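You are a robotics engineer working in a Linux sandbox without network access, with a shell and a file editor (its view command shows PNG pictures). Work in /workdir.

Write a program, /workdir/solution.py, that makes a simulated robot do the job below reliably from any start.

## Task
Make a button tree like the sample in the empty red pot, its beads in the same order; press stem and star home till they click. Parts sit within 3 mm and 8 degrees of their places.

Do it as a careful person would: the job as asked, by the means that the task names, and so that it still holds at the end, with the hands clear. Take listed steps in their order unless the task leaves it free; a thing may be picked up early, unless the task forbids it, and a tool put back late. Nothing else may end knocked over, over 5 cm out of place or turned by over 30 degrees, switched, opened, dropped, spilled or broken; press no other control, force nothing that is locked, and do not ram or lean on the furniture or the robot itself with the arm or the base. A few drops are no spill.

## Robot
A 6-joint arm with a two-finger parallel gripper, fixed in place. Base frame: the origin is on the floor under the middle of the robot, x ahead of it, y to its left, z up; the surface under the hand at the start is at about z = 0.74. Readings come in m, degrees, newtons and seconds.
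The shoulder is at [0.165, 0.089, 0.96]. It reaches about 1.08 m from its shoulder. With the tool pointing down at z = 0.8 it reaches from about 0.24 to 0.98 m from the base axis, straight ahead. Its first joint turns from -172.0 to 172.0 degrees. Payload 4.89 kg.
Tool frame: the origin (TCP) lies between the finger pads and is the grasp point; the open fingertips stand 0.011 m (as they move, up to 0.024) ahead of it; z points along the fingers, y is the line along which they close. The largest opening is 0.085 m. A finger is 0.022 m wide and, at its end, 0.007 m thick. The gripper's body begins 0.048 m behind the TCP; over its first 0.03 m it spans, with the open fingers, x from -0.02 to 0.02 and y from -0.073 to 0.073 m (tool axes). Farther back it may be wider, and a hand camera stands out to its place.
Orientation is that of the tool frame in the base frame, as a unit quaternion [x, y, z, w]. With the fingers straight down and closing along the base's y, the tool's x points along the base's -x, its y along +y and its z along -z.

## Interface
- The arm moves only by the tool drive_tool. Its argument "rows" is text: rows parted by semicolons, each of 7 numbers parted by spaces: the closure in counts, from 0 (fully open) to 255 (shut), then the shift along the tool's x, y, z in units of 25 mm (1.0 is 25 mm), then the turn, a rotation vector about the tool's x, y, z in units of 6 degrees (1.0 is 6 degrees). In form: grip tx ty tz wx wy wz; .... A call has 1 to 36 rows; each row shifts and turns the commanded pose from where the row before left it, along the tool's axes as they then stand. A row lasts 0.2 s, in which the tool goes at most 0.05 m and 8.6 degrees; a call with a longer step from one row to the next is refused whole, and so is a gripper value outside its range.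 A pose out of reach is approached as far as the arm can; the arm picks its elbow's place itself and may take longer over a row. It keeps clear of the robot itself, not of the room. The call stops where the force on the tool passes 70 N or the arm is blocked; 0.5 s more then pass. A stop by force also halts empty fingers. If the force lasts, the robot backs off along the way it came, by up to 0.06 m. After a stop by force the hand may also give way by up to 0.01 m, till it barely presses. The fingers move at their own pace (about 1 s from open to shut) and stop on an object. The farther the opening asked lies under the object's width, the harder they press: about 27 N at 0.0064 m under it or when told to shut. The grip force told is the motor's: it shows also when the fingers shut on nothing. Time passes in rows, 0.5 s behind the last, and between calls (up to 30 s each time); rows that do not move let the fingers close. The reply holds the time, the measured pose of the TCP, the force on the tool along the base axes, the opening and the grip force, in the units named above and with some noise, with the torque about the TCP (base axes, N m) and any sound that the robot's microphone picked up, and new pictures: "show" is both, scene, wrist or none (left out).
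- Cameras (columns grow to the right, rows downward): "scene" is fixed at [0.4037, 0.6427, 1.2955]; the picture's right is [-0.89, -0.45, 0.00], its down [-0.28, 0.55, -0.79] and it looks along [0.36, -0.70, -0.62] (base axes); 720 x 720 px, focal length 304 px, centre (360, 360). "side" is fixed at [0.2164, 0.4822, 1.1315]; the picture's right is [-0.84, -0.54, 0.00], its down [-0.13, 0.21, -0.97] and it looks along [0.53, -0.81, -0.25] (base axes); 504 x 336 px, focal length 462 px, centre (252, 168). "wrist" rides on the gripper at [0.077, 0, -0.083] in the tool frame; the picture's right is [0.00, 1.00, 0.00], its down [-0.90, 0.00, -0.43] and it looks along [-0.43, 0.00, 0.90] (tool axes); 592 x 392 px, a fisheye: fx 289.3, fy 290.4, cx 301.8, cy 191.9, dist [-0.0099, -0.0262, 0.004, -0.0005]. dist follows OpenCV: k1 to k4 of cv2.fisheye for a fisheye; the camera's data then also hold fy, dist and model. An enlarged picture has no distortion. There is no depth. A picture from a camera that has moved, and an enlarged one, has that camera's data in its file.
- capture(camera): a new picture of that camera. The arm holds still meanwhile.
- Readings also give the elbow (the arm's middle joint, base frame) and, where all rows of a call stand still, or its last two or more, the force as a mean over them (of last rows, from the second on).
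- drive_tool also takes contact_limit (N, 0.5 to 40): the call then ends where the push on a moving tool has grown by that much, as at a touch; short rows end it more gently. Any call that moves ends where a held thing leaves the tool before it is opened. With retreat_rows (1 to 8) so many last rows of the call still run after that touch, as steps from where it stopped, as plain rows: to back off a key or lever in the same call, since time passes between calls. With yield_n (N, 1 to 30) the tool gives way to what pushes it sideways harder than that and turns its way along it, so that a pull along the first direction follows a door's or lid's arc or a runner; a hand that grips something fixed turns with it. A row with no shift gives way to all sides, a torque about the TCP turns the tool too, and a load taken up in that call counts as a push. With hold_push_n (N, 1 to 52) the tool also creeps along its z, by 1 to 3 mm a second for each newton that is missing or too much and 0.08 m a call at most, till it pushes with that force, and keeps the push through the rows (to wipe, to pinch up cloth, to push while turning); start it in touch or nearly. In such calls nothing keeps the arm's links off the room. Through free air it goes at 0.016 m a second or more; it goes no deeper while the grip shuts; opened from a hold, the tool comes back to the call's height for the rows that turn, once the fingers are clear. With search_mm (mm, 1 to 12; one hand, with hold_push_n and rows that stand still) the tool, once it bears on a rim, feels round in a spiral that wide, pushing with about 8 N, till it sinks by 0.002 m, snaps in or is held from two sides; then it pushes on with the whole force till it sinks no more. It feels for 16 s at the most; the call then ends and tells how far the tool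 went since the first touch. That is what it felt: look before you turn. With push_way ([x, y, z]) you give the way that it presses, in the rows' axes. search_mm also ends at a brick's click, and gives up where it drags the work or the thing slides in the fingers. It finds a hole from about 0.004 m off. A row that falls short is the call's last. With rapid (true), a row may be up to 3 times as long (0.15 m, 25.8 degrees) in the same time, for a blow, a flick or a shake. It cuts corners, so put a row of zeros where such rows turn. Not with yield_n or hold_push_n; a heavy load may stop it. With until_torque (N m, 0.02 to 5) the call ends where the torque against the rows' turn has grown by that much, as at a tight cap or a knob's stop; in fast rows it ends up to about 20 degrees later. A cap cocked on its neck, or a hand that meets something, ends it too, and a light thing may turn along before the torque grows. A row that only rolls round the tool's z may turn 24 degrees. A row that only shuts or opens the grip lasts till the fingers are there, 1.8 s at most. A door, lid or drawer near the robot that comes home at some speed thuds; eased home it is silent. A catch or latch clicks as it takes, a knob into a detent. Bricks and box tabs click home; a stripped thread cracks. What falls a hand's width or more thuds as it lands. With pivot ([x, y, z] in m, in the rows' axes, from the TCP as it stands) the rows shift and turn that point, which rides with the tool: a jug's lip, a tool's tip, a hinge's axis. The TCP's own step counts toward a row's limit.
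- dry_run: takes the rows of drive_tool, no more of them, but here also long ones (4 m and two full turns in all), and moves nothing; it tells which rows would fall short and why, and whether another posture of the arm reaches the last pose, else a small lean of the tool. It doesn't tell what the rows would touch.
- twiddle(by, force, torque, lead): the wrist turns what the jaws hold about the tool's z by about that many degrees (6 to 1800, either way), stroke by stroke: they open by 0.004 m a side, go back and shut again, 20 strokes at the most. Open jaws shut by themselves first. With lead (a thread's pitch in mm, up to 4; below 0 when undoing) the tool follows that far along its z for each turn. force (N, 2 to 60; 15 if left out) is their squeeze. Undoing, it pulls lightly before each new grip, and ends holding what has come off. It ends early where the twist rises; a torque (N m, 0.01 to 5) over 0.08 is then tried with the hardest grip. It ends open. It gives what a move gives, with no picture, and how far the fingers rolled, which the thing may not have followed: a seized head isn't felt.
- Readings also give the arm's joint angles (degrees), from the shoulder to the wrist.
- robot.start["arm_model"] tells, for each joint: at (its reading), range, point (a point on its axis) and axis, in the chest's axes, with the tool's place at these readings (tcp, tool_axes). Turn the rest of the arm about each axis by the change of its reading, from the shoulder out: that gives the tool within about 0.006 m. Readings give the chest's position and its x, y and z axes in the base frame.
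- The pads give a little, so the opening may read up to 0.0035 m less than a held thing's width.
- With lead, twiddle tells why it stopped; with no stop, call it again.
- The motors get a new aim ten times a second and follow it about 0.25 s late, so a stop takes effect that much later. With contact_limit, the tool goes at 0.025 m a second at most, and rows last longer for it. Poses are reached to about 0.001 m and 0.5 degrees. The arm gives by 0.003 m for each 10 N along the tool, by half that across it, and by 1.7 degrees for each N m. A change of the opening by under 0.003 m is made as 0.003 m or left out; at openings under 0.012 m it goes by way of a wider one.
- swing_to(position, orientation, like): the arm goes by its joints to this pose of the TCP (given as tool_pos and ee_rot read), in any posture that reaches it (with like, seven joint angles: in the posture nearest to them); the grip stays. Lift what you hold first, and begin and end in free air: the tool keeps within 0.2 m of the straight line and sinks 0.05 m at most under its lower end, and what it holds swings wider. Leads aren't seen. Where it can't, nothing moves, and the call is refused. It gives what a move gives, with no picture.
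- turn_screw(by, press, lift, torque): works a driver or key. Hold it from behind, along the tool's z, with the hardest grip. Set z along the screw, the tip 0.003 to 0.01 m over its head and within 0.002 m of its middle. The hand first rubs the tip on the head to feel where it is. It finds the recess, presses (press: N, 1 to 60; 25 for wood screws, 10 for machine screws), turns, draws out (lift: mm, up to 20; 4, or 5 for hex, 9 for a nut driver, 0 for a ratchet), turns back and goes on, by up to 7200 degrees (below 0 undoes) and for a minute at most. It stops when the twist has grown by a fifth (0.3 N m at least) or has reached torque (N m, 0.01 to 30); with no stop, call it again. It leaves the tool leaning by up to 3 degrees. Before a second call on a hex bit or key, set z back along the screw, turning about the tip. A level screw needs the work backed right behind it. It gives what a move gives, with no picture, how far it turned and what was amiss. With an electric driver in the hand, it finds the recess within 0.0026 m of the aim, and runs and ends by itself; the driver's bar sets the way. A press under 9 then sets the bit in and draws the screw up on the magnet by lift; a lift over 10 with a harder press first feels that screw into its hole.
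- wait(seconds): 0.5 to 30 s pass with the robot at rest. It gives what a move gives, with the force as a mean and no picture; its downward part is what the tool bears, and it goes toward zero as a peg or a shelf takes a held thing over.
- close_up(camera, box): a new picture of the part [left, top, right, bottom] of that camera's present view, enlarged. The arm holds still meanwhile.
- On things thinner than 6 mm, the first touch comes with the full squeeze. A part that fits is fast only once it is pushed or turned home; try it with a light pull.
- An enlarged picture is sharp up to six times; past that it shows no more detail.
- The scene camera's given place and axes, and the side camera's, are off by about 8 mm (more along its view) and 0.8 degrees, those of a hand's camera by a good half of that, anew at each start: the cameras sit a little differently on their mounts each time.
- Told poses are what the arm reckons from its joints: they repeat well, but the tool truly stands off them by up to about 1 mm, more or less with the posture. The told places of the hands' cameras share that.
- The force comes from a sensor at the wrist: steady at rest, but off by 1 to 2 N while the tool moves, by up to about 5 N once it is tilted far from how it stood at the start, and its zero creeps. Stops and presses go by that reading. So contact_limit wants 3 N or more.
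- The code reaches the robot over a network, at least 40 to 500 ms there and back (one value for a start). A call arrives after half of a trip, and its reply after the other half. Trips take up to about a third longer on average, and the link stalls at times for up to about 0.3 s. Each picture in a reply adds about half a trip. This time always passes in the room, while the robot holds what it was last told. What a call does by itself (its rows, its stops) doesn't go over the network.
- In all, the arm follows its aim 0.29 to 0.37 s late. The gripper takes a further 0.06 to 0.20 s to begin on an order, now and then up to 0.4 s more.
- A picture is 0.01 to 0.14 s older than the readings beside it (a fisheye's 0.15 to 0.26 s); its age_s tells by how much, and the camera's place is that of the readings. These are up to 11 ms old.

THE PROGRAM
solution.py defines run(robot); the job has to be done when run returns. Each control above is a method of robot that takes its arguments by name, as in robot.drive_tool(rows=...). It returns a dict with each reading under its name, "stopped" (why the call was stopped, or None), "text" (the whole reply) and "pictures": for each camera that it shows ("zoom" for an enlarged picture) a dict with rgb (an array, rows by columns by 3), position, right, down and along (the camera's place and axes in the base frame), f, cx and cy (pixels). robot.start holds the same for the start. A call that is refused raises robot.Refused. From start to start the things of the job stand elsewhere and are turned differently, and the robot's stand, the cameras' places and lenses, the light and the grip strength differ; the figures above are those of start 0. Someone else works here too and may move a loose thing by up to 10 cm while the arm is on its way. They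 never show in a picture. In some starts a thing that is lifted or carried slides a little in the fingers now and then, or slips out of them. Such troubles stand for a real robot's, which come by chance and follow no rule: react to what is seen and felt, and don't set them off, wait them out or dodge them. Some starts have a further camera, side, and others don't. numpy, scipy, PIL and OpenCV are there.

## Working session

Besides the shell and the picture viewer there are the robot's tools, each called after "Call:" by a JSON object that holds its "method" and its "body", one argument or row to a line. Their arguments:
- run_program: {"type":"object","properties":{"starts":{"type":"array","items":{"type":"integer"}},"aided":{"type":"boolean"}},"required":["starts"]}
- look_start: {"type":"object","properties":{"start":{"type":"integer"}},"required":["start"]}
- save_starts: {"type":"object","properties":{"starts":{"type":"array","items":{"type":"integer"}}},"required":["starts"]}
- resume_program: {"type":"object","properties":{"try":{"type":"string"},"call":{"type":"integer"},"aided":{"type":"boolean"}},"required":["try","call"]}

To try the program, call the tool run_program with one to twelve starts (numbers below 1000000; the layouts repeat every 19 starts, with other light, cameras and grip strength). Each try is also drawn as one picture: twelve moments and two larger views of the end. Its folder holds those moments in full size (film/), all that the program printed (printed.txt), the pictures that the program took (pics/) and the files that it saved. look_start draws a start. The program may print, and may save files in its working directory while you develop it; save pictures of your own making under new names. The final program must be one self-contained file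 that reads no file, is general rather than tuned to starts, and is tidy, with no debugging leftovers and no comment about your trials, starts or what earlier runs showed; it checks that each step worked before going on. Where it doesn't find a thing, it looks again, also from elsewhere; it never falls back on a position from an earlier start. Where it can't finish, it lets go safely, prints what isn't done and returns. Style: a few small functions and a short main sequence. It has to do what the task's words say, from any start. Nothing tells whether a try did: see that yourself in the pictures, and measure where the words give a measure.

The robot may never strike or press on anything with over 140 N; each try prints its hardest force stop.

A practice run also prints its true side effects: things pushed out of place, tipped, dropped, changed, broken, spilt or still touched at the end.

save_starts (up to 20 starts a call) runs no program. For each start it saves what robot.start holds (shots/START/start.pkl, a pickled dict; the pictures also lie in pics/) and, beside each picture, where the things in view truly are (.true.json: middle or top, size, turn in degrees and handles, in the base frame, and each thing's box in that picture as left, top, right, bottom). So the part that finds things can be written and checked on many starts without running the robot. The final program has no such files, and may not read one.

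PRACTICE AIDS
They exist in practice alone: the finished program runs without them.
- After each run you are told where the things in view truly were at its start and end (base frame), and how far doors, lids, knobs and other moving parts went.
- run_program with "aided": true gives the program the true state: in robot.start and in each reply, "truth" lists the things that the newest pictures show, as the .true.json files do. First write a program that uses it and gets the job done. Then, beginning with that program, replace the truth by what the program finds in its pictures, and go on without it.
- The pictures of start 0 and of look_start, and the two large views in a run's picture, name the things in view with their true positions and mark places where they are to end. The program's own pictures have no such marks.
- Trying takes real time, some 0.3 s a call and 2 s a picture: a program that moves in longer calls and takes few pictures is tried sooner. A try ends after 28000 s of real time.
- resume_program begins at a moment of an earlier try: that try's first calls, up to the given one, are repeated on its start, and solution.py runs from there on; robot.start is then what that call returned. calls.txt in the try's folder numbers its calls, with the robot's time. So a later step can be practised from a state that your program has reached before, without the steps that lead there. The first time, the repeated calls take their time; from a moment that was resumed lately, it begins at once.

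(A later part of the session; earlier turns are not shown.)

```bash
cd /workdir; cat > tools_t.py <<'E'
import json,pickle,glob
def truth(s):
    out={}
    for c in ['scene','wrist','side']:
        try: t=json.load(open(f'shots/{s}/pics/000_{c}.true.json'))
        except: continue
        for th in t['things']:
            out[(th['name'],tuple(th['centre']))]=th
    return list(out.values())
E
python3 -c "
from tools_t import *
for s in range(19):
    st=pickle.load(open(f'shots/{s}/start.pkl','rb'))
    print('==',s,st['tool_pos'],st['ee_rot'],st['chest position'],st['joint angles'],{c:(p['rgb'].shape,p['f'],list(p['position'].round(2).tolist())) for c,p in st['pictures'].items()})
    for th in sorted(truth(s),key=lambda t:t['name']): print('   ',th['name'],th['centre'],th['size'],th['yaw'],th['tilt'],th['foot_top_z'])
"
```

```text
== 0 [0.5231, -0.3416, 1.0104] [0.001, 1.0, 0.001, 0.0] [0.0002, 0.0, 0.96] [-49.9, 11.9, 0.0, 96.5, 108.3, 89.9, -49.8] {'scene': ((720, 720, 3), 304.3, [0.4, 0.64, 1.3]), 'wrist': ((392, 592, 3), 289.3, [0.45, -0.34, 1.09]), 'side': ((336, 504, 3), 461.6, [0.22, 0.48, 1.13])}
    barrel bead [0.763, -0.288, 0.748] [0.019, 0.019, 0.016] -88.0 0 [0.74, 0.756]
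    barrel bead [0.855, -0.1, 0.748] [0.019, 0.019, 0.016] 87.0 0 [0.74, 0.756]
    barrel bead [0.8, -0.225, 0.748] [0.019, 0.019, 0.016] 86.0 0 [0.74, 0.756]
    barrel bead [0.678, -0.302, 0.748] [0.019, 0.019, 0.016] 147.0 0 [0.74, 0.756]
    barrel bead [0.908, -0.168, 0.748] [0.019, 0.019, 0.016] 126.0 0 [0.74, 0.756]
    empty tree pot [0.458, -0.27, 0.763] [0.089, 0.089, 0.046] -95.0 0 [0.74, 0.786]
    large tree button [0.565, -0.267, 0.745] [0.05, 0.05, 0.009] 176.0 0 [0.74, 0.749]
    largest tree button [0.811, -0.508, 0.745] [0.058, 0.058, 0.009] -101.0 0 [0.74, 0.749]
    medium tree button [0.799, -0.412, 0.745] [0.043, 0.043, 0.009] -127.0 0 [0.74, 0.749]
    small tree button [0.593, -0.438, 0.744] [0.036, 0.035, 0.009] -26.0 0 [0.74, 0.749]
    smallest tree button [0.871, -0.379, 0.744] [0.029, 0.029, 0.009] -79.0 0 [0.74, 0.749]
    stem holder [0.699, -0.392, 0.757] [0.048, 0.1, 0.035] -54.0 0 [0.74, 0.775]
    tree star [0.678, -0.408, 0.786] [0.038, 0.014, 0.041] -54.0 0 [0.766, 0.807]
    tree stem [0.721, -0.377, 0.839] [0.008, 0.008, 0.186] -54.0 0 [0.746, 0.932]
    trunk reel [0.918, -0.099, 0.753] [0.03, 0.03, 0.026] 71.0 0 [0.74, 0.766]
== 1 [0.5679, 0.1102, 1.0732] [0.0, 1.0, 0.0, 0.0] [0.0, 0.0, 0.9601] [-2.7, 2.2, 0.0, 98.0, 100.3, 90.0, -2.7] {'scene': ((720, 720, 3), 323.7, [0.23, 0.49, 1.3]), 'wrist': ((392, 592, 3), 289.3, [0.49, 0.11, 1.16]), 'side': ((336, 504, 3), 461.6, [0.23, 0.52, 1.05])}
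    barrel bead [0.87, -0.046, 0.748] [0.019, 0.019, 0.016] -58.0 0 [0.74, 0.756]
    barrel bead [0.479, -0.022, 0.748] [0.019, 0.019, 0.016] 52.0 0 [0.74, 0.756]
    barrel bead [0.792, -0.257, 0.748] [0.019, 0.019, 0.016] -67.0 0 [0.74, 0.756]
    barrel bead [0.918, -0.145, 0.748] [0.019, 0.019, 0.016] -51.0 0 [0.74, 0.756]
    barrel bead [0.723, -0.275, 0.748] [0.019, 0.019, 0.016] -85.0 0 [0.74, 0.756]
    empty tree pot [0.732, -0.165, 0.763] [0.089, 0.089, 0.046] -7.0 0 [0.74, 0.786]
    large tree button [0.555, -0.363, 0.745] [0.05, 0.05, 0.009] -177.0 0 [0.74, 0.749]
    large turntable [0.66, 0.118, 0.757] [0.136, 0.135, 0.034] -65.0 0 [0.74, 0.774]
    largest tree button [0.46, -0.406, 0.745] [0.058, 0.058, 0.009] 73.0 0 [0.74, 0.749]
    long spacer [0.6, 0.247, 0.762] [0.022, 0.022, 0.044] -90.0 0 [0.74, 0.784]
    medium tree button [0.92, -0.442, 0.745] [0.043, 0.043, 0.009] 102.0 0 [0.74, 0.749]
    small tree button [0.506, -0.115, 0.744] [0.036, 0.035, 0.009] -180.0 0 [0.74, 0.749]
    smallest tree button [0.593, -0.199, 0.744] [0.029, 0.029, 0.009] 113.0 0 [0.74, 0.749]
    tree star [0.779, -0.34, 0.786] [0.038, 0.014, 0.041] -119.0 0 [0.766, 0.807]
    tree stem [0.824, -0.365, 0.839] [0.008, 0.008, 0.186] -119.0 0 [0.746, 0.932]
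    trunk reel [0.588, -0.263, 0.753] [0.03, 0.03, 0.026] -18.0 0 [0.74, 0.766]
== 2 [0.432, -0.1305, 1.0857] [0.0, 1.0, 0.0, 0.0] [-0.0002, -0.0001, 0.9599] [-39.2, -16.3, 0.0, 112.2, 95.9, 90.0, -39.2] {'scene': ((720, 720, 3), 355.6, [0.22, 0.49, 1.3]), 'wrist': ((392, 592, 3), 289.3, [0.35, -0.13, 1.17]), 'side': ((336, 504, 3), 439.7, [0.63, 0.61, 1.11])}
    barrel bead [0.88, -0.188, 0.748] [0.019, 0.019, 0.016] -22.0 0 [0.74, 0.756]
    barrel bead [0.661, -0.345, 0.748] [0.019, 0.019, 0.016] -23.0 0 [0.74, 0.756]
    barrel bead [0.839, -0.201, 0.748] [0.019, 0.019, 0.016] -143.0 0 [0.74, 0.756]
    barrel bead [0.482, -0.198, 0.748] [0.019, 0.019, 0.016] -34.0 0 [0.74, 0.756]
    barrel bead [0.782, -0.162, 0.748] [0.019, 0.019, 0.016] 46.0 0 [0.74, 0.756]
    empty tree pot [0.825, -0.311, 0.763] [0.089, 0.089, 0.046] 112.0 0 [0.74, 0.786]
    large tree button [0.497, -0.404, 0.745] [0.05, 0.05, 0.009] -73.0 0 [0.74, 0.749]
    largest tree button [0.888, -0.047, 0.745] [0.058, 0.058, 0.009] 69.0 0 [0.74, 0.749]
    medium tree button [0.576, -0.24, 0.745] [0.043, 0.043, 0.009] 103.0 0 [0.74, 0.749]
    small tree button [0.702, -0.192, 0.744] [0.036, 0.035, 0.009] 15.0 0 [0.74, 0.749]
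    smallest tree button [0.652, -0.532, 0.744] [0.029, 0.029, 0.009] -26.0 0 [0.74, 0.749]
    tree star [0.758, -0.447, 0.786] [0.038, 0.014, 0.041] -104.0 0 [0.766, 0.807]
    tree stem [0.809, -0.459, 0.839] [0.008, 0.008, 0.186] -104.0 0 [0.746, 0.932]
    trunk reel [0.713, -0.087, 0.753] [0.03, 0.03, 0.026] -24.0 0 [0.74, 0.766]
== 3 [0.5371, 0.1608, 1.0552] [-0.001, 1.0, -0.001, 0.001] [-0.0, 0.0, 0.9601] [3.3, 0.4, 0.0, 102.5, 103.0, 90.1, 3.2] {'scene': ((720, 720, 3), 306.9, [0.05, 0.5, 1.45]), 'wrist': ((392, 592, 3), 289.3, [0.46, 0.16, 1.14]), 'side': ((336, 504, 3), 461.6, [0.18, 0.59, 1.11])}
    barrel bead [0.739, -0.247, 0.748] [0.019, 0.019, 0.016] 100.0 0 [0.74, 0.756]
    barrel bead [0.524, -0.415, 0.748] [0.019, 0.019, 0.016] 72.0 0 [0.74, 0.756]
    barrel bead [0.635, -0.203, 0.748] [0.019, 0.019, 0.016] -125.0 0 [0.74, 0.756]
    barrel bead [0.533, -0.105, 0.748] [0.019, 0.019, 0.016] 50.0 0 [0.74, 0.756]
    barrel bead [0.611, -0.073, 0.748] [0.019, 0.019, 0.016] 64.0 0 [0.74, 0.756]
    empty tree pot [0.439, -0.058, 0.763] [0.089, 0.089, 0.046] 116.0 0 [0.74, 0.786]
    large tree button [0.681, -0.135, 0.745] [0.05, 0.05, 0.009] -29.0 0 [0.74, 0.749]
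    large turntable [0.61, 0.118, 0.757] [0.136, 0.135, 0.034] -65.0 0 [0.74, 0.774]
    largest tree button [0.81, -0.352, 0.745] [0.058, 0.058, 0.009] -46.0 0 [0.74, 0.749]
    long spacer [0.55, 0.247, 0.762] [0.022, 0.022, 0.044] -90.0 0 [0.74, 0.784]
    medium tree button [0.865, -0.117, 0.745] [0.043, 0.043, 0.009] -30.0 0 [0.74, 0.749]
    small tree button [0.561, -0.366, 0.744] [0.036, 0.035, 0.009] 77.0 0 [0.74, 0.749]
    smallest tree button [0.69, -0.447, 0.744] [0.029, 0.029, 0.009] 35.0 0 [0.74, 0.749]
    tree star [0.64, -0.347, 0.786] [0.038, 0.014, 0.041] -64.0 0 [0.766, 0.807]
    tree stem [0.687, -0.324, 0.839] [0.008, 0.008, 0.186] -64.0 0 [0.746, 0.932]
    trunk reel [0.862, -0.042, 0.753] [0.03, 0.03, 0.026] -17.0 0 [0.74, 0.766]
== 4 [0.56, -0.0189, 1.1068] [0.0, 1.0, 0.0, 0.0] [0.0001, -0.0, 0.9602] [-17.7, -1.1, 0.0, 96.4, 95.3, 90.0, -17.7] {'scene': ((720, 720, 3), 270.5, [0.23, 0.5, 1.45]), 'wrist': ((392, 592, 3), 289.3, [0.48, -0.02, 1.19]), 'side': ((336, 504, 3), 461.1, [0.39, 0.63, 1.12])}
    barrel bead [0.64, 0.054, 0.748] [0.019, 0.019, 0.016] 76.0 0 [0.74, 0.756]
    barrel bead [0.693, -0.128, 0.748] [0.019, 0.019, 0.016] 80.0 0 [0.74, 0.756]
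    barrel bead [0.51, -0.044, 0.748] [0.019, 0.019, 0.016] 152.0 0 [0.74, 0.756]
    barrel bead [0.832, 0.022, 0.748] [0.019, 0.019, 0.016] 22.0 0 [0.74, 0.756]
    barrel bead [0.846, 0.096, 0.748] [0.019, 0.019, 0.016] -7.0 0 [0.74, 0.756]
    empty tree pot [0.634, -0.036, 0.763] [0.089, 0.089, 0.046] -30.0 0 [0.74, 0.786]
    large tree button [0.493, 0.045, 0.745] [0.05, 0.05, 0.009] 34.0 0 [0.74, 0.749]
    large turntable [0.61, 0.218, 0.757] [0.136, 0.135, 0.034] -65.0 0 [0.74, 0.774]
    largest tree button [0.4, -0.123, 0.745] [0.058, 0.058, 0.009] -119.0 0 [0.74, 0.749]
    medium tree button [0.772, -0.006, 0.745] [0.043, 0.043, 0.009] 94.0 0 [0.74, 0.749]
    small tree button [0.726, -0.189, 0.744] [0.036, 0.035, 0.009] -58.0 0 [0.74, 0.749]
    smallest tree button [0.888, -0.352, 0.744] [0.029, 0.029, 0.009] 24.0 0 [0.74, 0.749]
    tree star [0.681, -0.27, 0.786] [0.038, 0.014, 0.041] -78.0 0 [0.766, 0.807]
    tree stem [0.732, -0.26, 0.839] [0.008, 0.008, 0.186] -78.0 0 [0.746, 0.932]
    trunk reel [0.795, -0.175, 0.753] [0.03, 0.03, 0.026] 132.0 0 [0.74, 0.766]
== 5 [0.5251, 0.1962, 1.0483] [0.0, 1.0, 0.0, 0.0] [0.0001, 0.0001, 0.96] [7.5, 0.8, 0.0, 103.2, 104.0, 90.0, 7.4] {'scene': ((720, 720, 3), 359.3, [0.22, 0.49, 1.3]), 'wrist': ((392, 592, 3), 289.3, [0.45, 0.2, 1.13]), 'side': ((336, 504, 3), 461.6, [0.66, 0.94, 1.36])}
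    barrel bead [0.527, -0.102, 0.748] [0.019, 0.019, 0.016] -7.0 0 [0.74, 0.756]
    barrel bead [0.647, -0.533, 0.748] [0.019, 0.019, 0.016] -120.0 0 [0.74, 0.756]
    barrel bead [0.796, -0.323, 0.748] [0.019, 0.019, 0.016] -36.0 0 [0.74, 0.756]
    barrel bead [0.514, -0.198, 0.748] [0.019, 0.019, 0.016] -52.0 0 [0.74, 0.756]
    barrel bead [0.63, -0.322, 0.748] [0.019, 0.019, 0.016] -132.0 0 [0.74, 0.756]
    empty tree pot [0.804, -0.139, 0.763] [0.089, 0.089, 0.046] -11.0 0 [0.74, 0.786]
    large tree button [0.56, -0.322, 0.745] [0.05, 0.05, 0.009] -170.0 0 [0.74, 0.749]
    largest tree button [0.46, -0.359, 0.745] [0.058, 0.058, 0.009] 19.0 0 [0.74, 0.749]
    long spacer [0.55, 0.147, 0.762] [0.022, 0.022, 0.044] -90.0 0 [0.74, 0.784]
    medium tree button [0.71, -0.27, 0.745] [0.043, 0.043, 0.009] -125.0 0 [0.74, 0.749]
    short spacer [0.55, 0.206, 0.748] [0.022, 0.022, 0.016] -90.0 0 [0.74, 0.756]
    small tree button [0.369, -0.343, 0.744] [0.036, 0.035, 0.009] -71.0 0 [0.74, 0.749]
    smallest tree button [0.69, -0.483, 0.744] [0.029, 0.029, 0.009] -92.0 0 [0.74, 0.749]
    tree star [0.766, -0.429, 0.786] [0.038, 0.014, 0.041] -107.0 0 [0.766, 0.807]
    tree stem [0.816, -0.445, 0.839] [0.008, 0.008, 0.186] -107.0 0 [0.746, 0.932]
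    trunk reel [0.602, -0.156, 0.753] [0.03, 0.03, 0.026] 129.0 0 [0.74, 0.766]
== 6 [0.4371, -0.2989, 1.0148] [0.0, 1.0, 0.0, 0.0] [-0.0002, -0.0001, 0.9601] [-54.6, -1.2, 0.0, 110.2, 109.1, 90.0, -54.6] {'scene': ((720, 720, 3), 300.7, [0.23, 0.64, 1.46]), 'wrist': ((392, 592, 3), 289.3, [0.36, -0.3, 1.1]), 'side': ((336, 504, 3), 461.6, [0.39, 0.48, 1.19])}
    barrel bead [0.814, -0.103, 0.748] [0.019, 0.019, 0.016] -10.0 0 [0.74, 0.756]
    barrel bead [0.67, -0.056, 0.748] [0.019, 0.019, 0.016] -147.0 0 [0.74, 0.756]
    barrel bead [0.554, -0.079, 0.748] [0.019, 0.019, 0.016] 149.0 0 [0.74, 0.756]
    barrel bead [0.524, -0.176, 0.748] [0.019, 0.019, 0.016] 10.0 0 [0.74, 0.756]
    barrel bead [0.614, -0.348, 0.748] [0.019, 0.019, 0.016] 68.0 0 [0.74, 0.756]
    empty tree pot [0.691, -0.168, 0.763] [0.089, 0.089, 0.046] 13.0 0 [0.74, 0.786]
    large tree button [0.771, -0.284, 0.745] [0.05, 0.05, 0.009] 177.0 0 [0.74, 0.749]
    largest tree button [0.373, -0.396, 0.745] [0.058, 0.058, 0.009] 164.0 0 [0.74, 0.749]
    medium tree button [0.847, -0.335, 0.745] [0.043, 0.043, 0.009] -152.0 0 [0.74, 0.749]
    small tree button [0.627, -0.294, 0.744] [0.036, 0.035, 0.009] 65.0 0 [0.74, 0.749]
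    smallest tree button [0.444, -0.255, 0.744] [0.029, 0.029, 0.009] 151.0 0 [0.74, 0.749]
    stem holder [0.68, -0.439, 0.757] [0.048, 0.1, 0.035] -111.0 0 [0.74, 0.775]
    tree star [0.656, -0.43, 0.786] [0.038, 0.014, 0.041] -111.0 0 [0.766, 0.807]
    tree stem [0.704, -0.449, 0.839] [0.008, 0.008, 0.186] -111.0 0 [0.746, 0.932]
    trunk reel [0.501, -0.257, 0.753] [0.03, 0.03, 0.026] -16.0 0 [0.74, 0.766]
== 7 [0.4227, -0.2316, 1.0496] [0.001, 1.0, 0.0, 0.0] [0.0001, 0.0, 0.9601] [-50.7, -9.9, 0.0, 112.7, 102.8, 90.0, -50.6] {'scene': ((720, 720, 3), 367.4, [0.4, 0.64, 1.3]), 'wrist': ((392, 592, 3), 289.3, [0.35, -0.23, 1.13]), 'side': ((336, 504, 3), 461.6, [0.24, 0.47, 1.15])}
    barrel bead [0.748, -0.017, 0.748] [0.019, 0.019, 0.016] -111.0 0 [0.74, 0.756]
    barrel bead [0.576, -0.12, 0.748] [0.019, 0.019, 0.016] 43.0 0 [0.74, 0.756]
    barrel bead [0.732, -0.098, 0.748] [0.019, 0.019, 0.016] 147.0 0 [0.74, 0.756]
    barrel bead [0.873, -0.041, 0.748] [0.019, 0.019, 0.016] 79.0 0 [0.74, 0.756]
    barrel bead [0.881, -0.181, 0.748] [0.019, 0.019, 0.016] -80.0 0 [0.74, 0.756]
    empty tree pot [0.801, -0.179, 0.763] [0.089, 0.089, 0.046] -87.0 0 [0.74, 0.786]
    large tree button [0.658, -0.222, 0.745] [0.05, 0.05, 0.009] -179.0 0 [0.74, 0.749]
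    largest tree button [0.816, -0.313, 0.745] [0.058, 0.058, 0.009] 6.0 0 [0.74, 0.749]
    medium tree button [0.544, -0.306, 0.745] [0.043, 0.043, 0.009] 86.0 0 [0.74, 0.749]
    small tree button [0.939, -0.245, 0.744] [0.036, 0.035, 0.009] 2.0 0 [0.74, 0.749]
    smallest tree button [0.799, -0.056, 0.744] [0.029, 0.029, 0.009] 89.0 0 [0.74, 0.749]
    tree star [0.716, -0.4, 0.786] [0.038, 0.014, 0.041] -116.0 0 [0.766, 0.807]
    tree stem [0.762, -0.424, 0.839] [0.008, 0.008, 0.186] -116.0 0 [0.746, 0.932]
    trunk reel [0.904, -0.092, 0.753] [0.03, 0.03, 0.026] -116.0 0 [0.74, 0.766]
== 8 [0.3807, 0.334, 1.0741] [-0.001, 1.0, -0.001, 0.0] [-0.0001, -0.0002, 0.96] [29.4, -5.8, 0.0, 105.6, 99.7, 90.0, 29.2] {'scene': ((720, 720, 3), 328.8, [0.4, 0.64, 1.3]), 'wrist': ((392, 592, 3), 289.3, [0.3, 0.33, 1.16]), 'side': ((336, 504, 3), 461.6, [-0.08, 0.48, 1.25])}
    barrel bead [0.593, 0.011, 0.748] [0.019, 0.019, 0.016] -174.0 0 [0.74, 0.756]
    barrel bead [0.554, 0.059, 0.748] [0.019, 0.019, 0.016] -104.0 0 [0.74, 0.756]
    barrel bead [0.649, -0.131, 0.748] [0.019, 0.019, 0.016] 86.0 0 [0.74, 0.756]
    barrel bead [0.646, -0.084, 0.748] [0.019, 0.019, 0.016] -12.0 0 [0.74, 0.756]
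    barrel bead [0.68, 0.078, 0.748] [0.019, 0.019, 0.016] 39.0 0 [0.74, 0.756]
    empty tree pot [0.831, -0.002, 0.763] [0.089, 0.089, 0.046] -127.0 0 [0.74, 0.786]
    large tree button [0.564, -0.192, 0.745] [0.05, 0.05, 0.009] -43.0 0 [0.74, 0.749]
    largest tree button [0.432, -0.216, 0.745] [0.058, 0.058, 0.009] 166.0 0 [0.74, 0.749]
    long spacer [0.6, 0.347, 0.762] [0.022, 0.022, 0.044] -90.0 0 [0.74, 0.784]
    medium tree button [0.564, -0.094, 0.745] [0.043, 0.043, 0.009] 167.0 0 [0.74, 0.749]
    short spacer [0.6, 0.406, 0.748] [0.022, 0.022, 0.016] -90.0 0 [0.74, 0.756]
    small tree button [0.903, -0.34, 0.744] [0.036, 0.035, 0.009] -92.0 0 [0.74, 0.749]
    smallest tree button [0.67, -0.302, 0.744] [0.029, 0.029, 0.009] -128.0 0 [0.74, 0.749]
    tree star [0.796, -0.157, 0.786] [0.038, 0.014, 0.041] -108.0 0 [0.766, 0.807]
    tree stem [0.846, -0.174, 0.839] [0.008, 0.008, 0.186] -108.0 0 [0.746, 0.932]
    trunk reel [0.699, -0.049, 0.753] [0.03, 0.03, 0.026] 177.0 0 [0.74, 0.766]
== 9 [0.3818, -0.3932, 1.0895] [0.001, 1.0, -0.001, 0.0] [-0.0001, 0.0002, 0.9599] [-66.0, 0.2, 0.0, 97.7, 98.0, 90.0, -65.9] {'scene': ((720, 720, 3), 327.5, [0.22, 0.64, 1.46]), 'wrist': ((392, 592, 3), 289.3, [0.3, -0.39, 1.17]), 'side': ((336, 504, 3), 426.7, [0.35, 0.57, 1.05])}
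    barrel bead [0.557, -0.274, 0.748] [0.019, 0.019, 0.016] -44.0 0 [0.74, 0.756]
    barrel bead [0.855, -0.095, 0.748] [0.019, 0.019, 0.016] 33.0 0 [0.74, 0.756]
    barrel bead [0.912, -0.364, 0.748] [0.019, 0.019, 0.016] 46.0 0 [0.74, 0.756]
    barrel bead [0.809, -0.166, 0.748] [0.019, 0.019, 0.016] 162.0 0 [0.74, 0.756]
    barrel bead [0.573, -0.445, 0.748] [0.019, 0.019, 0.016] -71.0 0 [0.74, 0.756]
    empty tree pot [0.483, -0.135, 0.763] [0.089, 0.089, 0.046] -106.0 0 [0.74, 0.786]
    large tree button [0.646, -0.37, 0.745] [0.05, 0.05, 0.009] -18.0 0 [0.74, 0.749]
    largest tree button [0.733, -0.192, 0.745] [0.058, 0.058, 0.009] 161.0 0 [0.74, 0.749]
    medium tree button [0.619, -0.118, 0.745] [0.043, 0.043, 0.009] -43.0 0 [0.74, 0.749]
    small tree button [0.773, -0.08, 0.744] [0.036, 0.035, 0.009] 156.0 0 [0.74, 0.749]
    smallest tree button [0.605, -0.298, 0.744] [0.029, 0.029, 0.009] 1.0 0 [0.74, 0.749]
    tree star [0.77, -0.476, 0.786] [0.038, 0.014, 0.041] -91.0 0 [0.766, 0.807]
    tree stem [0.822, -0.477, 0.839] [0.008, 0.008, 0.186] -91.0 0 [0.746, 0.932]
    trunk reel [0.871, -0.032, 0.753] [0.03, 0.03, 0.026] -85.0 0 [0.74, 0.766]
== 10 [0.6374, -0.0966, 1.0137] [0.0, 1.0, 0.001, 0.0] [0.0002, 0.0001, 0.96] [-22.7, 13.1, 0.0, 94.5, 107.5, 90.0, -22.7] {'scene': ((720, 720, 3), 290.0, [0.05, 0.49, 1.45]), 'wrist': ((392, 592, 3), 289.3, [0.56, -0.1, 1.1]), 'side': ((336, 504, 3), 461.6, [0.15, 0.44, 1.28])}
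    barrel bead [0.521, -0.147, 0.748] [0.019, 0.019, 0.016] 155.0 0 [0.74, 0.756]
    barrel bead [0.76, -0.011, 0.748] [0.019, 0.019, 0.016] -108.0 0 [0.74, 0.756]
    barrel bead [0.675, -0.121, 0.748] [0.019, 0.019, 0.016] 152.0 0 [0.74, 0.756]
    barrel bead [0.564, -0.205, 0.748] [0.019, 0.019, 0.016] -58.0 0 [0.74, 0.756]
    barrel bead [0.965, -0.108, 0.748] [0.019, 0.019, 0.016] -44.0 0 [0.74, 0.756]
    empty tree pot [0.839, -0.208, 0.763] [0.089, 0.089, 0.046] 5.0 0 [0.74, 0.786]
    large tree button [0.622, -0.273, 0.745] [0.05, 0.05, 0.009] 73.0 0 [0.74, 0.749]
    large turntable [0.71, 0.118, 0.757] [0.136, 0.135, 0.034] -65.0 0 [0.74, 0.774]
    largest tree button [0.737, -0.278, 0.745] [0.058, 0.058, 0.009] -107.0 0 [0.74, 0.749]
    medium tree button [0.659, -0.045, 0.745] [0.043, 0.043, 0.009] -172.0 0 [0.74, 0.749]
    small tree button [0.596, -0.389, 0.744] [0.036, 0.035, 0.009] 158.0 0 [0.74, 0.749]
    smallest tree button [0.962, -0.409, 0.744] [0.029, 0.029, 0.009] -96.0 0 [0.74, 0.749]
    stem holder [0.724, -0.402, 0.757] [0.048, 0.1, 0.035] -86.0 0 [0.74, 0.775]
    tree star [0.698, -0.403, 0.786] [0.038, 0.014, 0.041] -86.0 0 [0.766, 0.807]
    tree stem [0.749, -0.4, 0.839] [0.008, 0.008, 0.186] -86.0 0 [0.746, 0.932]
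    trunk reel [0.807, -0.079, 0.753] [0.03, 0.03, 0.026] -35.0 0 [0.74, 0.766]
== 11 [0.605, 0.0544, 1.0332] [0.0, 1.0, 0.0, -0.001] [-0.0, 0.0002, 0.9602] [-8.5, 7.3, 0.0, 98.4, 105.6, 90.0, -8.4] {'scene': ((720, 720, 3), 355.6, [0.22, 0.49, 1.3]), 'wrist': ((392, 592, 3), 289.3, [0.53, 0.06, 1.12]), 'side': ((336, 504, 3), 461.6, [0.46, 0.61, 1.24])}
    barrel bead [0.665, 0.097, 0.748] [0.019, 0.019, 0.016] -160.0 0 [0.74, 0.756]
    barrel bead [0.785, 0.001, 0.748] [0.019, 0.019, 0.016] -51.0 0 [0.74, 0.756]
    barrel bead [0.437, -0.001, 0.748] [0.019, 0.019, 0.016] -164.0 0 [0.74, 0.756]
    barrel bead [0.771, -0.073, 0.748] [0.019, 0.019, 0.016] 5.0 0 [0.74, 0.756]
    barrel bead [0.511, -0.012, 0.748] [0.019, 0.019, 0.016] -146.0 0 [0.74, 0.756]
    empty tree pot [0.641, -0.039, 0.763] [0.089, 0.089, 0.046] 135.0 0 [0.74, 0.786]
    large tree button [0.424, -0.254, 0.745] [0.05, 0.05, 0.009] 179.0 0 [0.74, 0.749]
    large turntable [0.61, 0.218, 0.757] [0.136, 0.135, 0.034] -65.0 0 [0.74, 0.774]
    largest tree button [0.543, -0.227, 0.745] [0.058, 0.058, 0.009] -175.0 0 [0.74, 0.749]
    medium tree button [0.77, 0.071, 0.745] [0.043, 0.043, 0.009] -132.0 0 [0.74, 0.749]
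    small tree button [0.557, -0.315, 0.744] [0.036, 0.035, 0.009] -24.0 0 [0.74, 0.749]
    small turntable [0.767, 0.231, 0.754] [0.106, 0.105, 0.028] -130.0 0 [0.74, 0.768]
    smallest tree button [0.834, -0.179, 0.744] [0.029, 0.029, 0.009] -131.0 0 [0.74, 0.749]
    tree star [0.714, -0.268, 0.786] [0.038, 0.014, 0.041] -101.0 0 [0.766, 0.807]
    tree stem [0.765, -0.279, 0.839] [0.008, 0.008, 0.186] -101.0 0 [0.746, 0.932]
    trunk reel [0.754, -0.196, 0.753] [0.03, 0.03, 0.026] -61.0 0 [0.74, 0.766]
== 12 [0.5127, -0.0996, 1.0722] [0.0, 1.0, 0.0, 0.0] [0.0, 0.0001, 0.96] [-29.2, -5.8, 0.0, 105.8, 100.1, 90.0, -29.3] {'scene': ((720, 720, 3), 280.3, [0.23, 0.49, 1.3]), 'wrist': ((392, 592, 3), 289.3, [0.43, -0.1, 1.16]), 'side': ((336, 504, 3), 461.6, [0.34, 0.49, 1.19])}
    barrel bead [0.642, -0.168, 0.748] [0.019, 0.019, 0.016] -140.0 0 [0.74, 0.756]
    barrel bead [0.53, -0.138, 0.748] [0.019, 0.019, 0.016] 35.0 0 [0.74, 0.756]
    barrel bead [0.703, -0.066, 0.748] [0.019, 0.019, 0.016] -177.0 0 [0.74, 0.756]
    barrel bead [0.611, -0.247, 0.748] [0.019, 0.019, 0.016] -25.0 0 [0.74, 0.756]
    barrel bead [0.576, -0.09, 0.748] [0.019, 0.019, 0.016] -74.0 0 [0.74, 0.756]
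    empty tree pot [0.732, -0.177, 0.763] [0.089, 0.089, 0.046] 98.0 0 [0.74, 0.786]
    large tree button [0.404, -0.267, 0.745] [0.05, 0.05, 0.009] -82.0 0 [0.74, 0.749]
    large turntable [0.61, 0.118, 0.757] [0.136, 0.135, 0.034] -65.0 0 [0.74, 0.774]
    largest tree button [0.776, -0.002, 0.745] [0.058, 0.058, 0.009] -57.0 0 [0.74, 0.749]
    medium tree button [0.762, -0.415, 0.745] [0.043, 0.043, 0.009] 174.0 0 [0.74, 0.749]
    small tree button [0.529, -0.247, 0.744] [0.036, 0.035, 0.009] -115.0 0 [0.74, 0.749]
    smallest tree button [0.424, -0.389, 0.744] [0.029, 0.029, 0.009] 1.0 0 [0.74, 0.749]
    stem holder [0.733, -0.306, 0.757] [0.048, 0.1, 0.035] -53.0 0 [0.74, 0.775]
    tree star [0.712, -0.322, 0.786] [0.038, 0.014, 0.041] -53.0 0 [0.766, 0.807]
    tree stem [0.753, -0.291, 0.839] [0.008, 0.008, 0.186] -53.0 0 [0.746, 0.932]
    trunk reel [0.835, -0.229, 0.753] [0.03, 0.03, 0.026] -13.0 0 [0.74, 0.766]
== 13 [0.4794, -0.1861, 1.027] [-0.001, 1.0, -0.001, 0.0] [-0.0002, 0.0, 0.96] [-40.9, -4.9, 0.0, 111.9, 107.1, 90.1, -41.0] {'scene': ((720, 720, 3), 286.3, [0.4, 0.49, 1.46]), 'wrist': ((392, 592, 3), 289.3, [0.4, -0.19, 1.11]), 'side': ((336, 504, 3), 461.6, [0.38, 0.6, 1.11])}
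    barrel bead [0.549, -0.22, 0.748] [0.019, 0.019, 0.016] 43.0 0 [0.74, 0.756]
    barrel bead [0.792, -0.39, 0.748] [0.019, 0.019, 0.016] 70.0 0 [0.74, 0.756]
    barrel bead [0.831, -0.196, 0.748] [0.019, 0.019, 0.016] 167.0 0 [0.74, 0.756]
    barrel bead [0.696, -0.272, 0.748] [0.019, 0.019, 0.016] -87.0 0 [0.74, 0.756]
    barrel bead [0.64, -0.165, 0.748] [0.019, 0.019, 0.016] -169.0 0 [0.74, 0.756]
    empty tree pot [0.748, -0.157, 0.763] [0.089, 0.089, 0.046] -4.0 0 [0.74, 0.786]
    large tree button [0.526, -0.38, 0.745] [0.05, 0.05, 0.009] -73.0 0 [0.74, 0.749]
    largest tree button [0.652, -0.448, 0.745] [0.058, 0.058, 0.009] -107.0 0 [0.74, 0.749]
    medium tree button [0.82, -0.045, 0.745] [0.043, 0.043, 0.009] -173.0 0 [0.74, 0.749]
    small tree button [0.568, -0.137, 0.744] [0.036, 0.035, 0.009] -70.0 0 [0.74, 0.749]
    smallest tree button [0.754, -0.032, 0.744] [0.029, 0.029, 0.009] 57.0 0 [0.74, 0.749]
    stem holder [0.806, -0.284, 0.757] [0.048, 0.1, 0.035] -104.0 0 [0.74, 0.775]
    tree star [0.781, -0.278, 0.786] [0.038, 0.014, 0.041] -104.0 0 [0.766, 0.807]
    tree stem [0.831, -0.29, 0.839] [0.008, 0.008, 0.186] -104.0 0 [0.746, 0.932]
    trunk reel [0.881, 0.019, 0.753] [0.03, 0.03, 0.026] -82.0 0 [0.74, 0.766]
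== 14 [0.5246, -0.1323, 1.0442] [0.0, 1.0, 0.0, 0.0] [-0.0, -0.0, 0.9602] [-32.0, -2.0, 0.0, 106.6, 104.6, 90.0, -32.0] {'scene': ((720, 720, 3), 372.1, [0.22, 0.64, 1.45]), 'wrist': ((392, 592, 3), 289.3, [0.45, -0.13, 1.13]), 'side': ((336, 504, 3), 461.6, [0.44, 0.58, 1.25])}
    barrel bead [0.709, -0.06, 0.748] [0.019, 0.019, 0.016] 95.0 0 [0.74, 0.756]
    barrel bead [0.598, -0.314, 0.748] [0.019, 0.019, 0.016] -69.0 0 [0.74, 0.756]
    barrel bead [0.658, -0.257, 0.748] [0.019, 0.019, 0.016] 170.0 0 [0.74, 0.756]
    barrel bead [0.767, -0.323, 0.748] [0.019, 0.019, 0.016] -12.0 0 [0.74, 0.756]
    barrel bead [0.483, -0.305, 0.748] [0.019, 0.019, 0.016] -27.0 0 [0.74, 0.756]
    empty tree pot [0.621, -0.094, 0.763] [0.089, 0.089, 0.046] 84.0 0 [0.74, 0.786]
    large tree button [0.732, -0.121, 0.745] [0.05, 0.05, 0.009] -78.0 0 [0.74, 0.749]
    large turntable [0.61, 0.118, 0.757] [0.136, 0.135, 0.034] -65.0 0 [0.74, 0.774]
    largest tree button [0.839, -0.031, 0.745] [0.058, 0.058, 0.009] -24.0 0 [0.74, 0.749]
    medium tree button [0.506, -0.122, 0.745] [0.043, 0.043, 0.009] 59.0 0 [0.74, 0.749]
    small tree button [0.503, -0.363, 0.744] [0.036, 0.035, 0.009] 139.0 0 [0.74, 0.749]
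    smallest tree button [0.565, -0.387, 0.744] [0.029, 0.029, 0.009] -160.0 0 [0.74, 0.749]
    stem holder [0.693, -0.383, 0.757] [0.048, 0.1, 0.035] -84.0 0 [0.74, 0.775]
    tree star [0.668, -0.385, 0.786] [0.038, 0.014, 0.041] -84.0 0 [0.766, 0.807]
    tree stem [0.719, -0.38, 0.839] [0.008, 0.008, 0.186] -84.0 0 [0.746, 0.932]
    trunk reel [0.77, -0.247, 0.753] [0.03, 0.03, 0.026] 84.0 0 [0.74, 0.766]
== 15 [0.3508, -0.3195, 1.0838] [0.0, 1.0, 0.001, 0.0] [0.0001, -0.0001, 0.96] [-65.8, -10.5, 0.0, 108.1, 97.6, 90.0, -65.8] {'scene': ((720, 720, 3), 340.8, [0.22, 0.49, 1.3]), 'wrist': ((392, 592, 3), 289.3, [0.27, -0.32, 1.17]), 'side': ((336, 504, 3), 461.6, [0.26, 0.58, 1.14])}
    barrel bead [0.48, -0.009, 0.748] [0.019, 0.019, 0.016] -20.0 0 [0.74, 0.756]
    barrel bead [0.443, -0.107, 0.748] [0.019, 0.019, 0.016] -13.0 0 [0.74, 0.756]
    barrel bead [0.587, 0.035, 0.748] [0.019, 0.019, 0.016] -138.0 0 [0.74, 0.756]
    barrel bead [0.744, 0.08, 0.748] [0.019, 0.019, 0.016] -121.0 0 [0.74, 0.756]
    barrel bead [0.867, 0.007, 0.748] [0.019, 0.019, 0.016] -55.0 0 [0.74, 0.756]
    empty tree pot [0.551, -0.135, 0.763] [0.089, 0.089, 0.046] 0.0 0 [0.74, 0.786]
    large tree button [0.497, -0.257, 0.745] [0.05, 0.05, 0.009] 174.0 0 [0.74, 0.749]
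    largest tree button [0.74, 0.005, 0.745] [0.058, 0.058, 0.009] -138.0 0 [0.74, 0.749]
    medium tree button [0.854, -0.051, 0.745] [0.043, 0.043, 0.009] 165.0 0 [0.74, 0.749]
    small tree button [0.403, -0.256, 0.744] [0.036, 0.035, 0.009] 43.0 0 [0.74, 0.749]
    smallest tree button [0.82, -0.177, 0.744] [0.029, 0.029, 0.009] -6.0 0 [0.74, 0.749]
    tree star [0.646, -0.377, 0.786] [0.038, 0.014, 0.041] -106.0 0 [0.766, 0.807]
    tree stem [0.696, -0.391, 0.839] [0.008, 0.008, 0.186] -106.0 0 [0.746, 0.932]
    trunk reel [0.754, -0.192, 0.753] [0.03, 0.03, 0.026] -162.0 0 [0.74, 0.766]
== 16 [0.5115, -0.3511, 1.0953] [0.0, 1.0, 0.0, 0.0] [-0.0, -0.0, 0.96] [-51.4, 9.0, 0.0, 87.3, 96.3, 90.0, -51.4] {'scene': ((720, 720, 3), 310.8, [0.23, 0.64, 1.46]), 'wrist': ((392, 592, 3), 289.3, [0.43, -0.35, 1.18]), 'side': ((336, 504, 3), 453.9, [0.74, 0.38, 1.26])}
    barrel bead [0.595, -0.283, 0.748] [0.019, 0.019, 0.016] -83.0 0 [0.74, 0.756]
    barrel bead [0.689, -0.371, 0.748] [0.019, 0.019, 0.016] 86.0 0 [0.74, 0.756]
    barrel bead [0.51, -0.242, 0.748] [0.019, 0.019, 0.016] -80.0 0 [0.74, 0.756]
    barrel bead [0.495, -0.308, 0.748] [0.019, 0.019, 0.016] -174.0 0 [0.74, 0.756]
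    barrel bead [0.447, -0.348, 0.748] [0.019, 0.019, 0.016] -68.0 0 [0.74, 0.756]
    empty tree pot [0.677, -0.273, 0.763] [0.089, 0.089, 0.046] -169.0 0 [0.74, 0.786]
    large tree button [0.804, -0.381, 0.745] [0.05, 0.05, 0.009] -61.0 0 [0.74, 0.749]
    largest tree button [0.697, -0.167, 0.745] [0.058, 0.058, 0.009] 24.0 0 [0.74, 0.749]
    medium tree button [0.839, -0.52, 0.745] [0.043, 0.043, 0.009] 140.0 0 [0.74, 0.749]
    small tree button [0.399, -0.454, 0.744] [0.036, 0.035, 0.009] -147.0 0 [0.74, 0.749]
    smallest tree button [0.61, -0.38, 0.744] [0.029, 0.029, 0.009] 35.0 0 [0.74, 0.749]
    stem holder [0.639, -0.515, 0.757] [0.048, 0.1, 0.035] -83.0 0 [0.74, 0.775]
    tree star [0.613, -0.518, 0.786] [0.038, 0.014, 0.041] -83.0 0 [0.766, 0.807]
    tree stem [0.665, -0.512, 0.839] [0.008, 0.008, 0.186] -83.0 0 [0.746, 0.932]
    trunk reel [0.519, -0.422, 0.753] [0.03, 0.03, 0.026] -151.0 0 [0.74, 0.766]
== 17 [0.5547, -0.0817, 1.077] [0.0, 1.0, 0.0, 0.0] [-0.0001, 0.0, 0.96] [-24.9, -0.5, 0.0, 100.2, 99.7, 90.0, -24.9] {'scene': ((720, 720, 3), 309.0, [0.22, 0.49, 1.45]), 'wrist': ((392, 592, 3), 289.3, [0.48, -0.08, 1.16]), 'side': ((336, 504, 3), 442.2, [0.27, 0.37, 1.18])}
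    barrel bead [0.924, -0.102, 0.748] [0.019, 0.019, 0.016] -37.0 0 [0.74, 0.756]
    barrel bead [0.615, -0.244, 0.748] [0.019, 0.019, 0.016] 116.0 0 [0.74, 0.756]
    barrel bead [0.644, -0.091, 0.748] [0.019, 0.019, 0.016] -27.0 0 [0.74, 0.756]
    barrel bead [0.843, -0.232, 0.748] [0.019, 0.019, 0.016] 85.0 0 [0.74, 0.756]
    barrel bead [0.736, 0.03, 0.748] [0.019, 0.019, 0.016] 49.0 0 [0.74, 0.756]
    empty tree pot [0.802, -0.097, 0.763] [0.089, 0.089, 0.046] 8.0 0 [0.74, 0.786]
    large tree button [0.779, -0.208, 0.745] [0.05, 0.05, 0.009] 80.0 0 [0.74, 0.749]
    large turntable [0.71, 0.168, 0.757] [0.136, 0.135, 0.034] -65.0 0 [0.74, 0.774]
    largest tree button [0.949, -0.4, 0.745] [0.058, 0.058, 0.009] -155.0 0 [0.74, 0.749]
    medium tree button [0.909, 0.035, 0.745] [0.043, 0.043, 0.009] -26.0 0 [0.74, 0.749]
    small tree button [0.912, -0.292, 0.744] [0.036, 0.035, 0.009] 136.0 0 [0.74, 0.749]
    smallest tree button [0.559, -0.107, 0.744] [0.029, 0.029, 0.009] -49.0 0 [0.74, 0.749]
    tree star [0.775, -0.316, 0.786] [0.038, 0.014, 0.041] -91.0 0 [0.766, 0.807]
    tree stem [0.827, -0.317, 0.839] [0.008, 0.008, 0.186] -91.0 0 [0.746, 0.932]
    trunk reel [0.651, -0.033, 0.753] [0.03, 0.03, 0.026] -58.0 0 [0.74, 0.766]
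== 18 [0.6157, -0.1115, 1.0058] [-0.001, 1.0, 0.0, -0.001] [-0.0, 0.0, 0.9598] [-25.0, 11.0, 0.0, 98.3, 109.2, 90.0, -25.1] {'scene': ((720, 720, 3), 297.2, [0.06, 0.65, 1.3]), 'wrist': ((392, 592, 3), 289.3, [0.54, -0.11, 1.09]), 'side': ((336, 504, 3), 461.6, [0.24, 0.39, 1.22])}
    barrel bead [0.918, -0.06, 0.748] [0.019, 0.019, 0.016] -56.0 0 [0.74, 0.756]
    barrel bead [0.772, -0.398, 0.748] [0.019, 0.019, 0.016] 93.0 0 [0.74, 0.756]
    barrel bead [0.688, -0.263, 0.748] [0.019, 0.019, 0.016] 102.0 0 [0.74, 0.756]
    barrel bead [0.586, -0.231, 0.748] [0.019, 0.019, 0.016] -57.0 0 [0.74, 0.756]
    barrel bead [0.685, -0.096, 0.748] [0.019, 0.019, 0.016] -82.0 0 [0.74, 0.756]
    empty tree pot [0.861, -0.203, 0.763] [0.089, 0.089, 0.046] -154.0 0 [0.74, 0.786]
    large tree button [0.527, -0.191, 0.745] [0.05, 0.05, 0.009] -98.0 0 [0.74, 0.749]
    large turntable [0.71, 0.068, 0.757] [0.136, 0.135, 0.034] -65.0 0 [0.74, 0.774]
    largest tree button [0.636, -0.443, 0.745] [0.058, 0.058, 0.009] 41.0 0 [0.74, 0.749]
    long spacer [0.65, 0.197, 0.762] [0.022, 0.022, 0.044] -90.0 0 [0.74, 0.784]
    medium tree button [0.937, -0.365, 0.745] [0.043, 0.043, 0.009] 7.0 0 [0.74, 0.749]
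    small tree button [0.865, -0.494, 0.744] [0.036, 0.035, 0.009] 2.0 0 [0.74, 0.749]
    smallest tree button [0.673, -0.31, 0.744] [0.029, 0.029, 0.009] 148.0 0 [0.74, 0.749]
    tree star [0.733, -0.459, 0.786] [0.038, 0.014, 0.041] -92.0 0 [0.766, 0.807]
    tree stem [0.785, -0.461, 0.839] [0.008, 0.008, 0.186] -92.0 0 [0.746, 0.932]
    trunk reel [0.972, -0.136, 0.753] [0.03, 0.03, 0.026] 140.0 0 [0.74, 0.766]
```

```bash
cd /workdir; mkdir -p v; python3 -c "
import pickle,cv2,numpy as np
for cam,n,k in [('side',3,2),('wrist',3,2)]:
  for part in range(0,18,6):
    ims=[]
    for s in range(part,part+6):
        st=pickle.load(open(f'shots/{s}/start.pkl','rb'))
        im=st['pictures'][cam]['rgb'][:,:,::-1].copy()
        cv2.putText(im,str(s),(5,20),0,0.7,(0,0,255),2)
        ims.append(im)
    g=np.vstack([np.hstack(ims[i:i+3]) for i in (0,3)])
    cv2.imwrite(f'v/{cam}{part}.png',g)
"
```

```text
(no output)
```

View /workdir/v/side0.png

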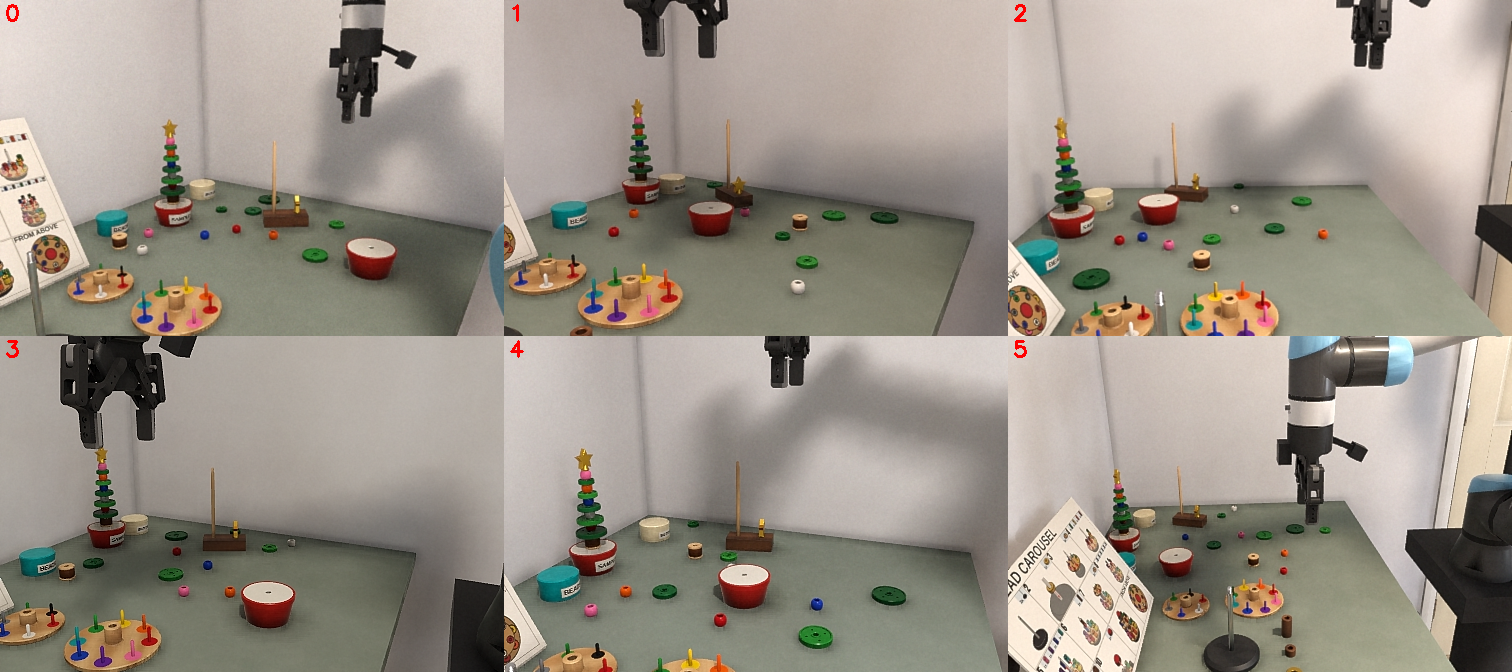

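View /workdir/v/wrist0.png

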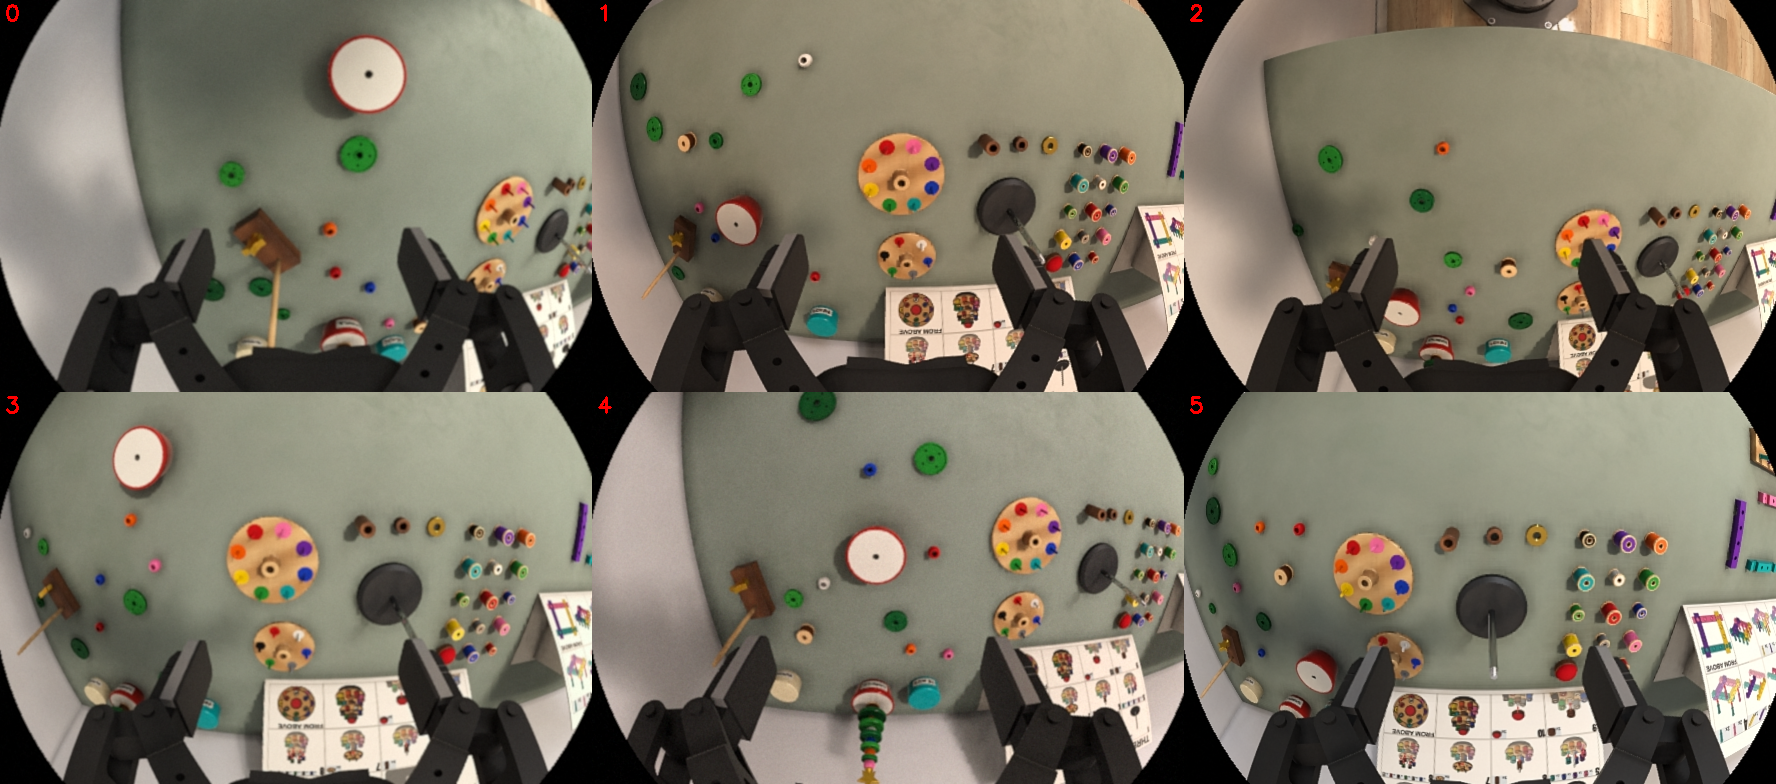

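```bash
cd /workdir; cat > solution.py <<'E'
import numpy as np, cv2, pickle
def run(robot):
    r=robot.close_up(camera='side',box=[110,110,230,240])
    print(r['text'])
    print({k:v for k,v in r['pictures']['zoom'].items() if k!='rgb'}, r['pictures']['zoom']['rgb'].shape)
    r=robot.close_up(camera='side',box=[240,130,340,240])
    r=robot.close_up(camera='wrist',box=[215,190,315,290])
    print(r['text'])
    print({k:v for k,v in r['pictures']['zoom'].items() if k!='rgb'}, r['pictures']['zoom']['rgb'].shape)
    r=robot.close_up(camera='wrist',box=[310,20,420,130])
    r=robot.close_up(camera='wrist',box=[310,120,400,250])
    r=robot.close_up(camera='scene',box=[300,235,400,335])
    r=robot.drive_tool(rows='0 0 0 0 0 0 0; 0 0 0 0 0 0 0',show='wrist')
    print({k:v for k,v in r.items() if k!='pictures'})
    print(dir(robot))
E
```

```text
(no output)
```

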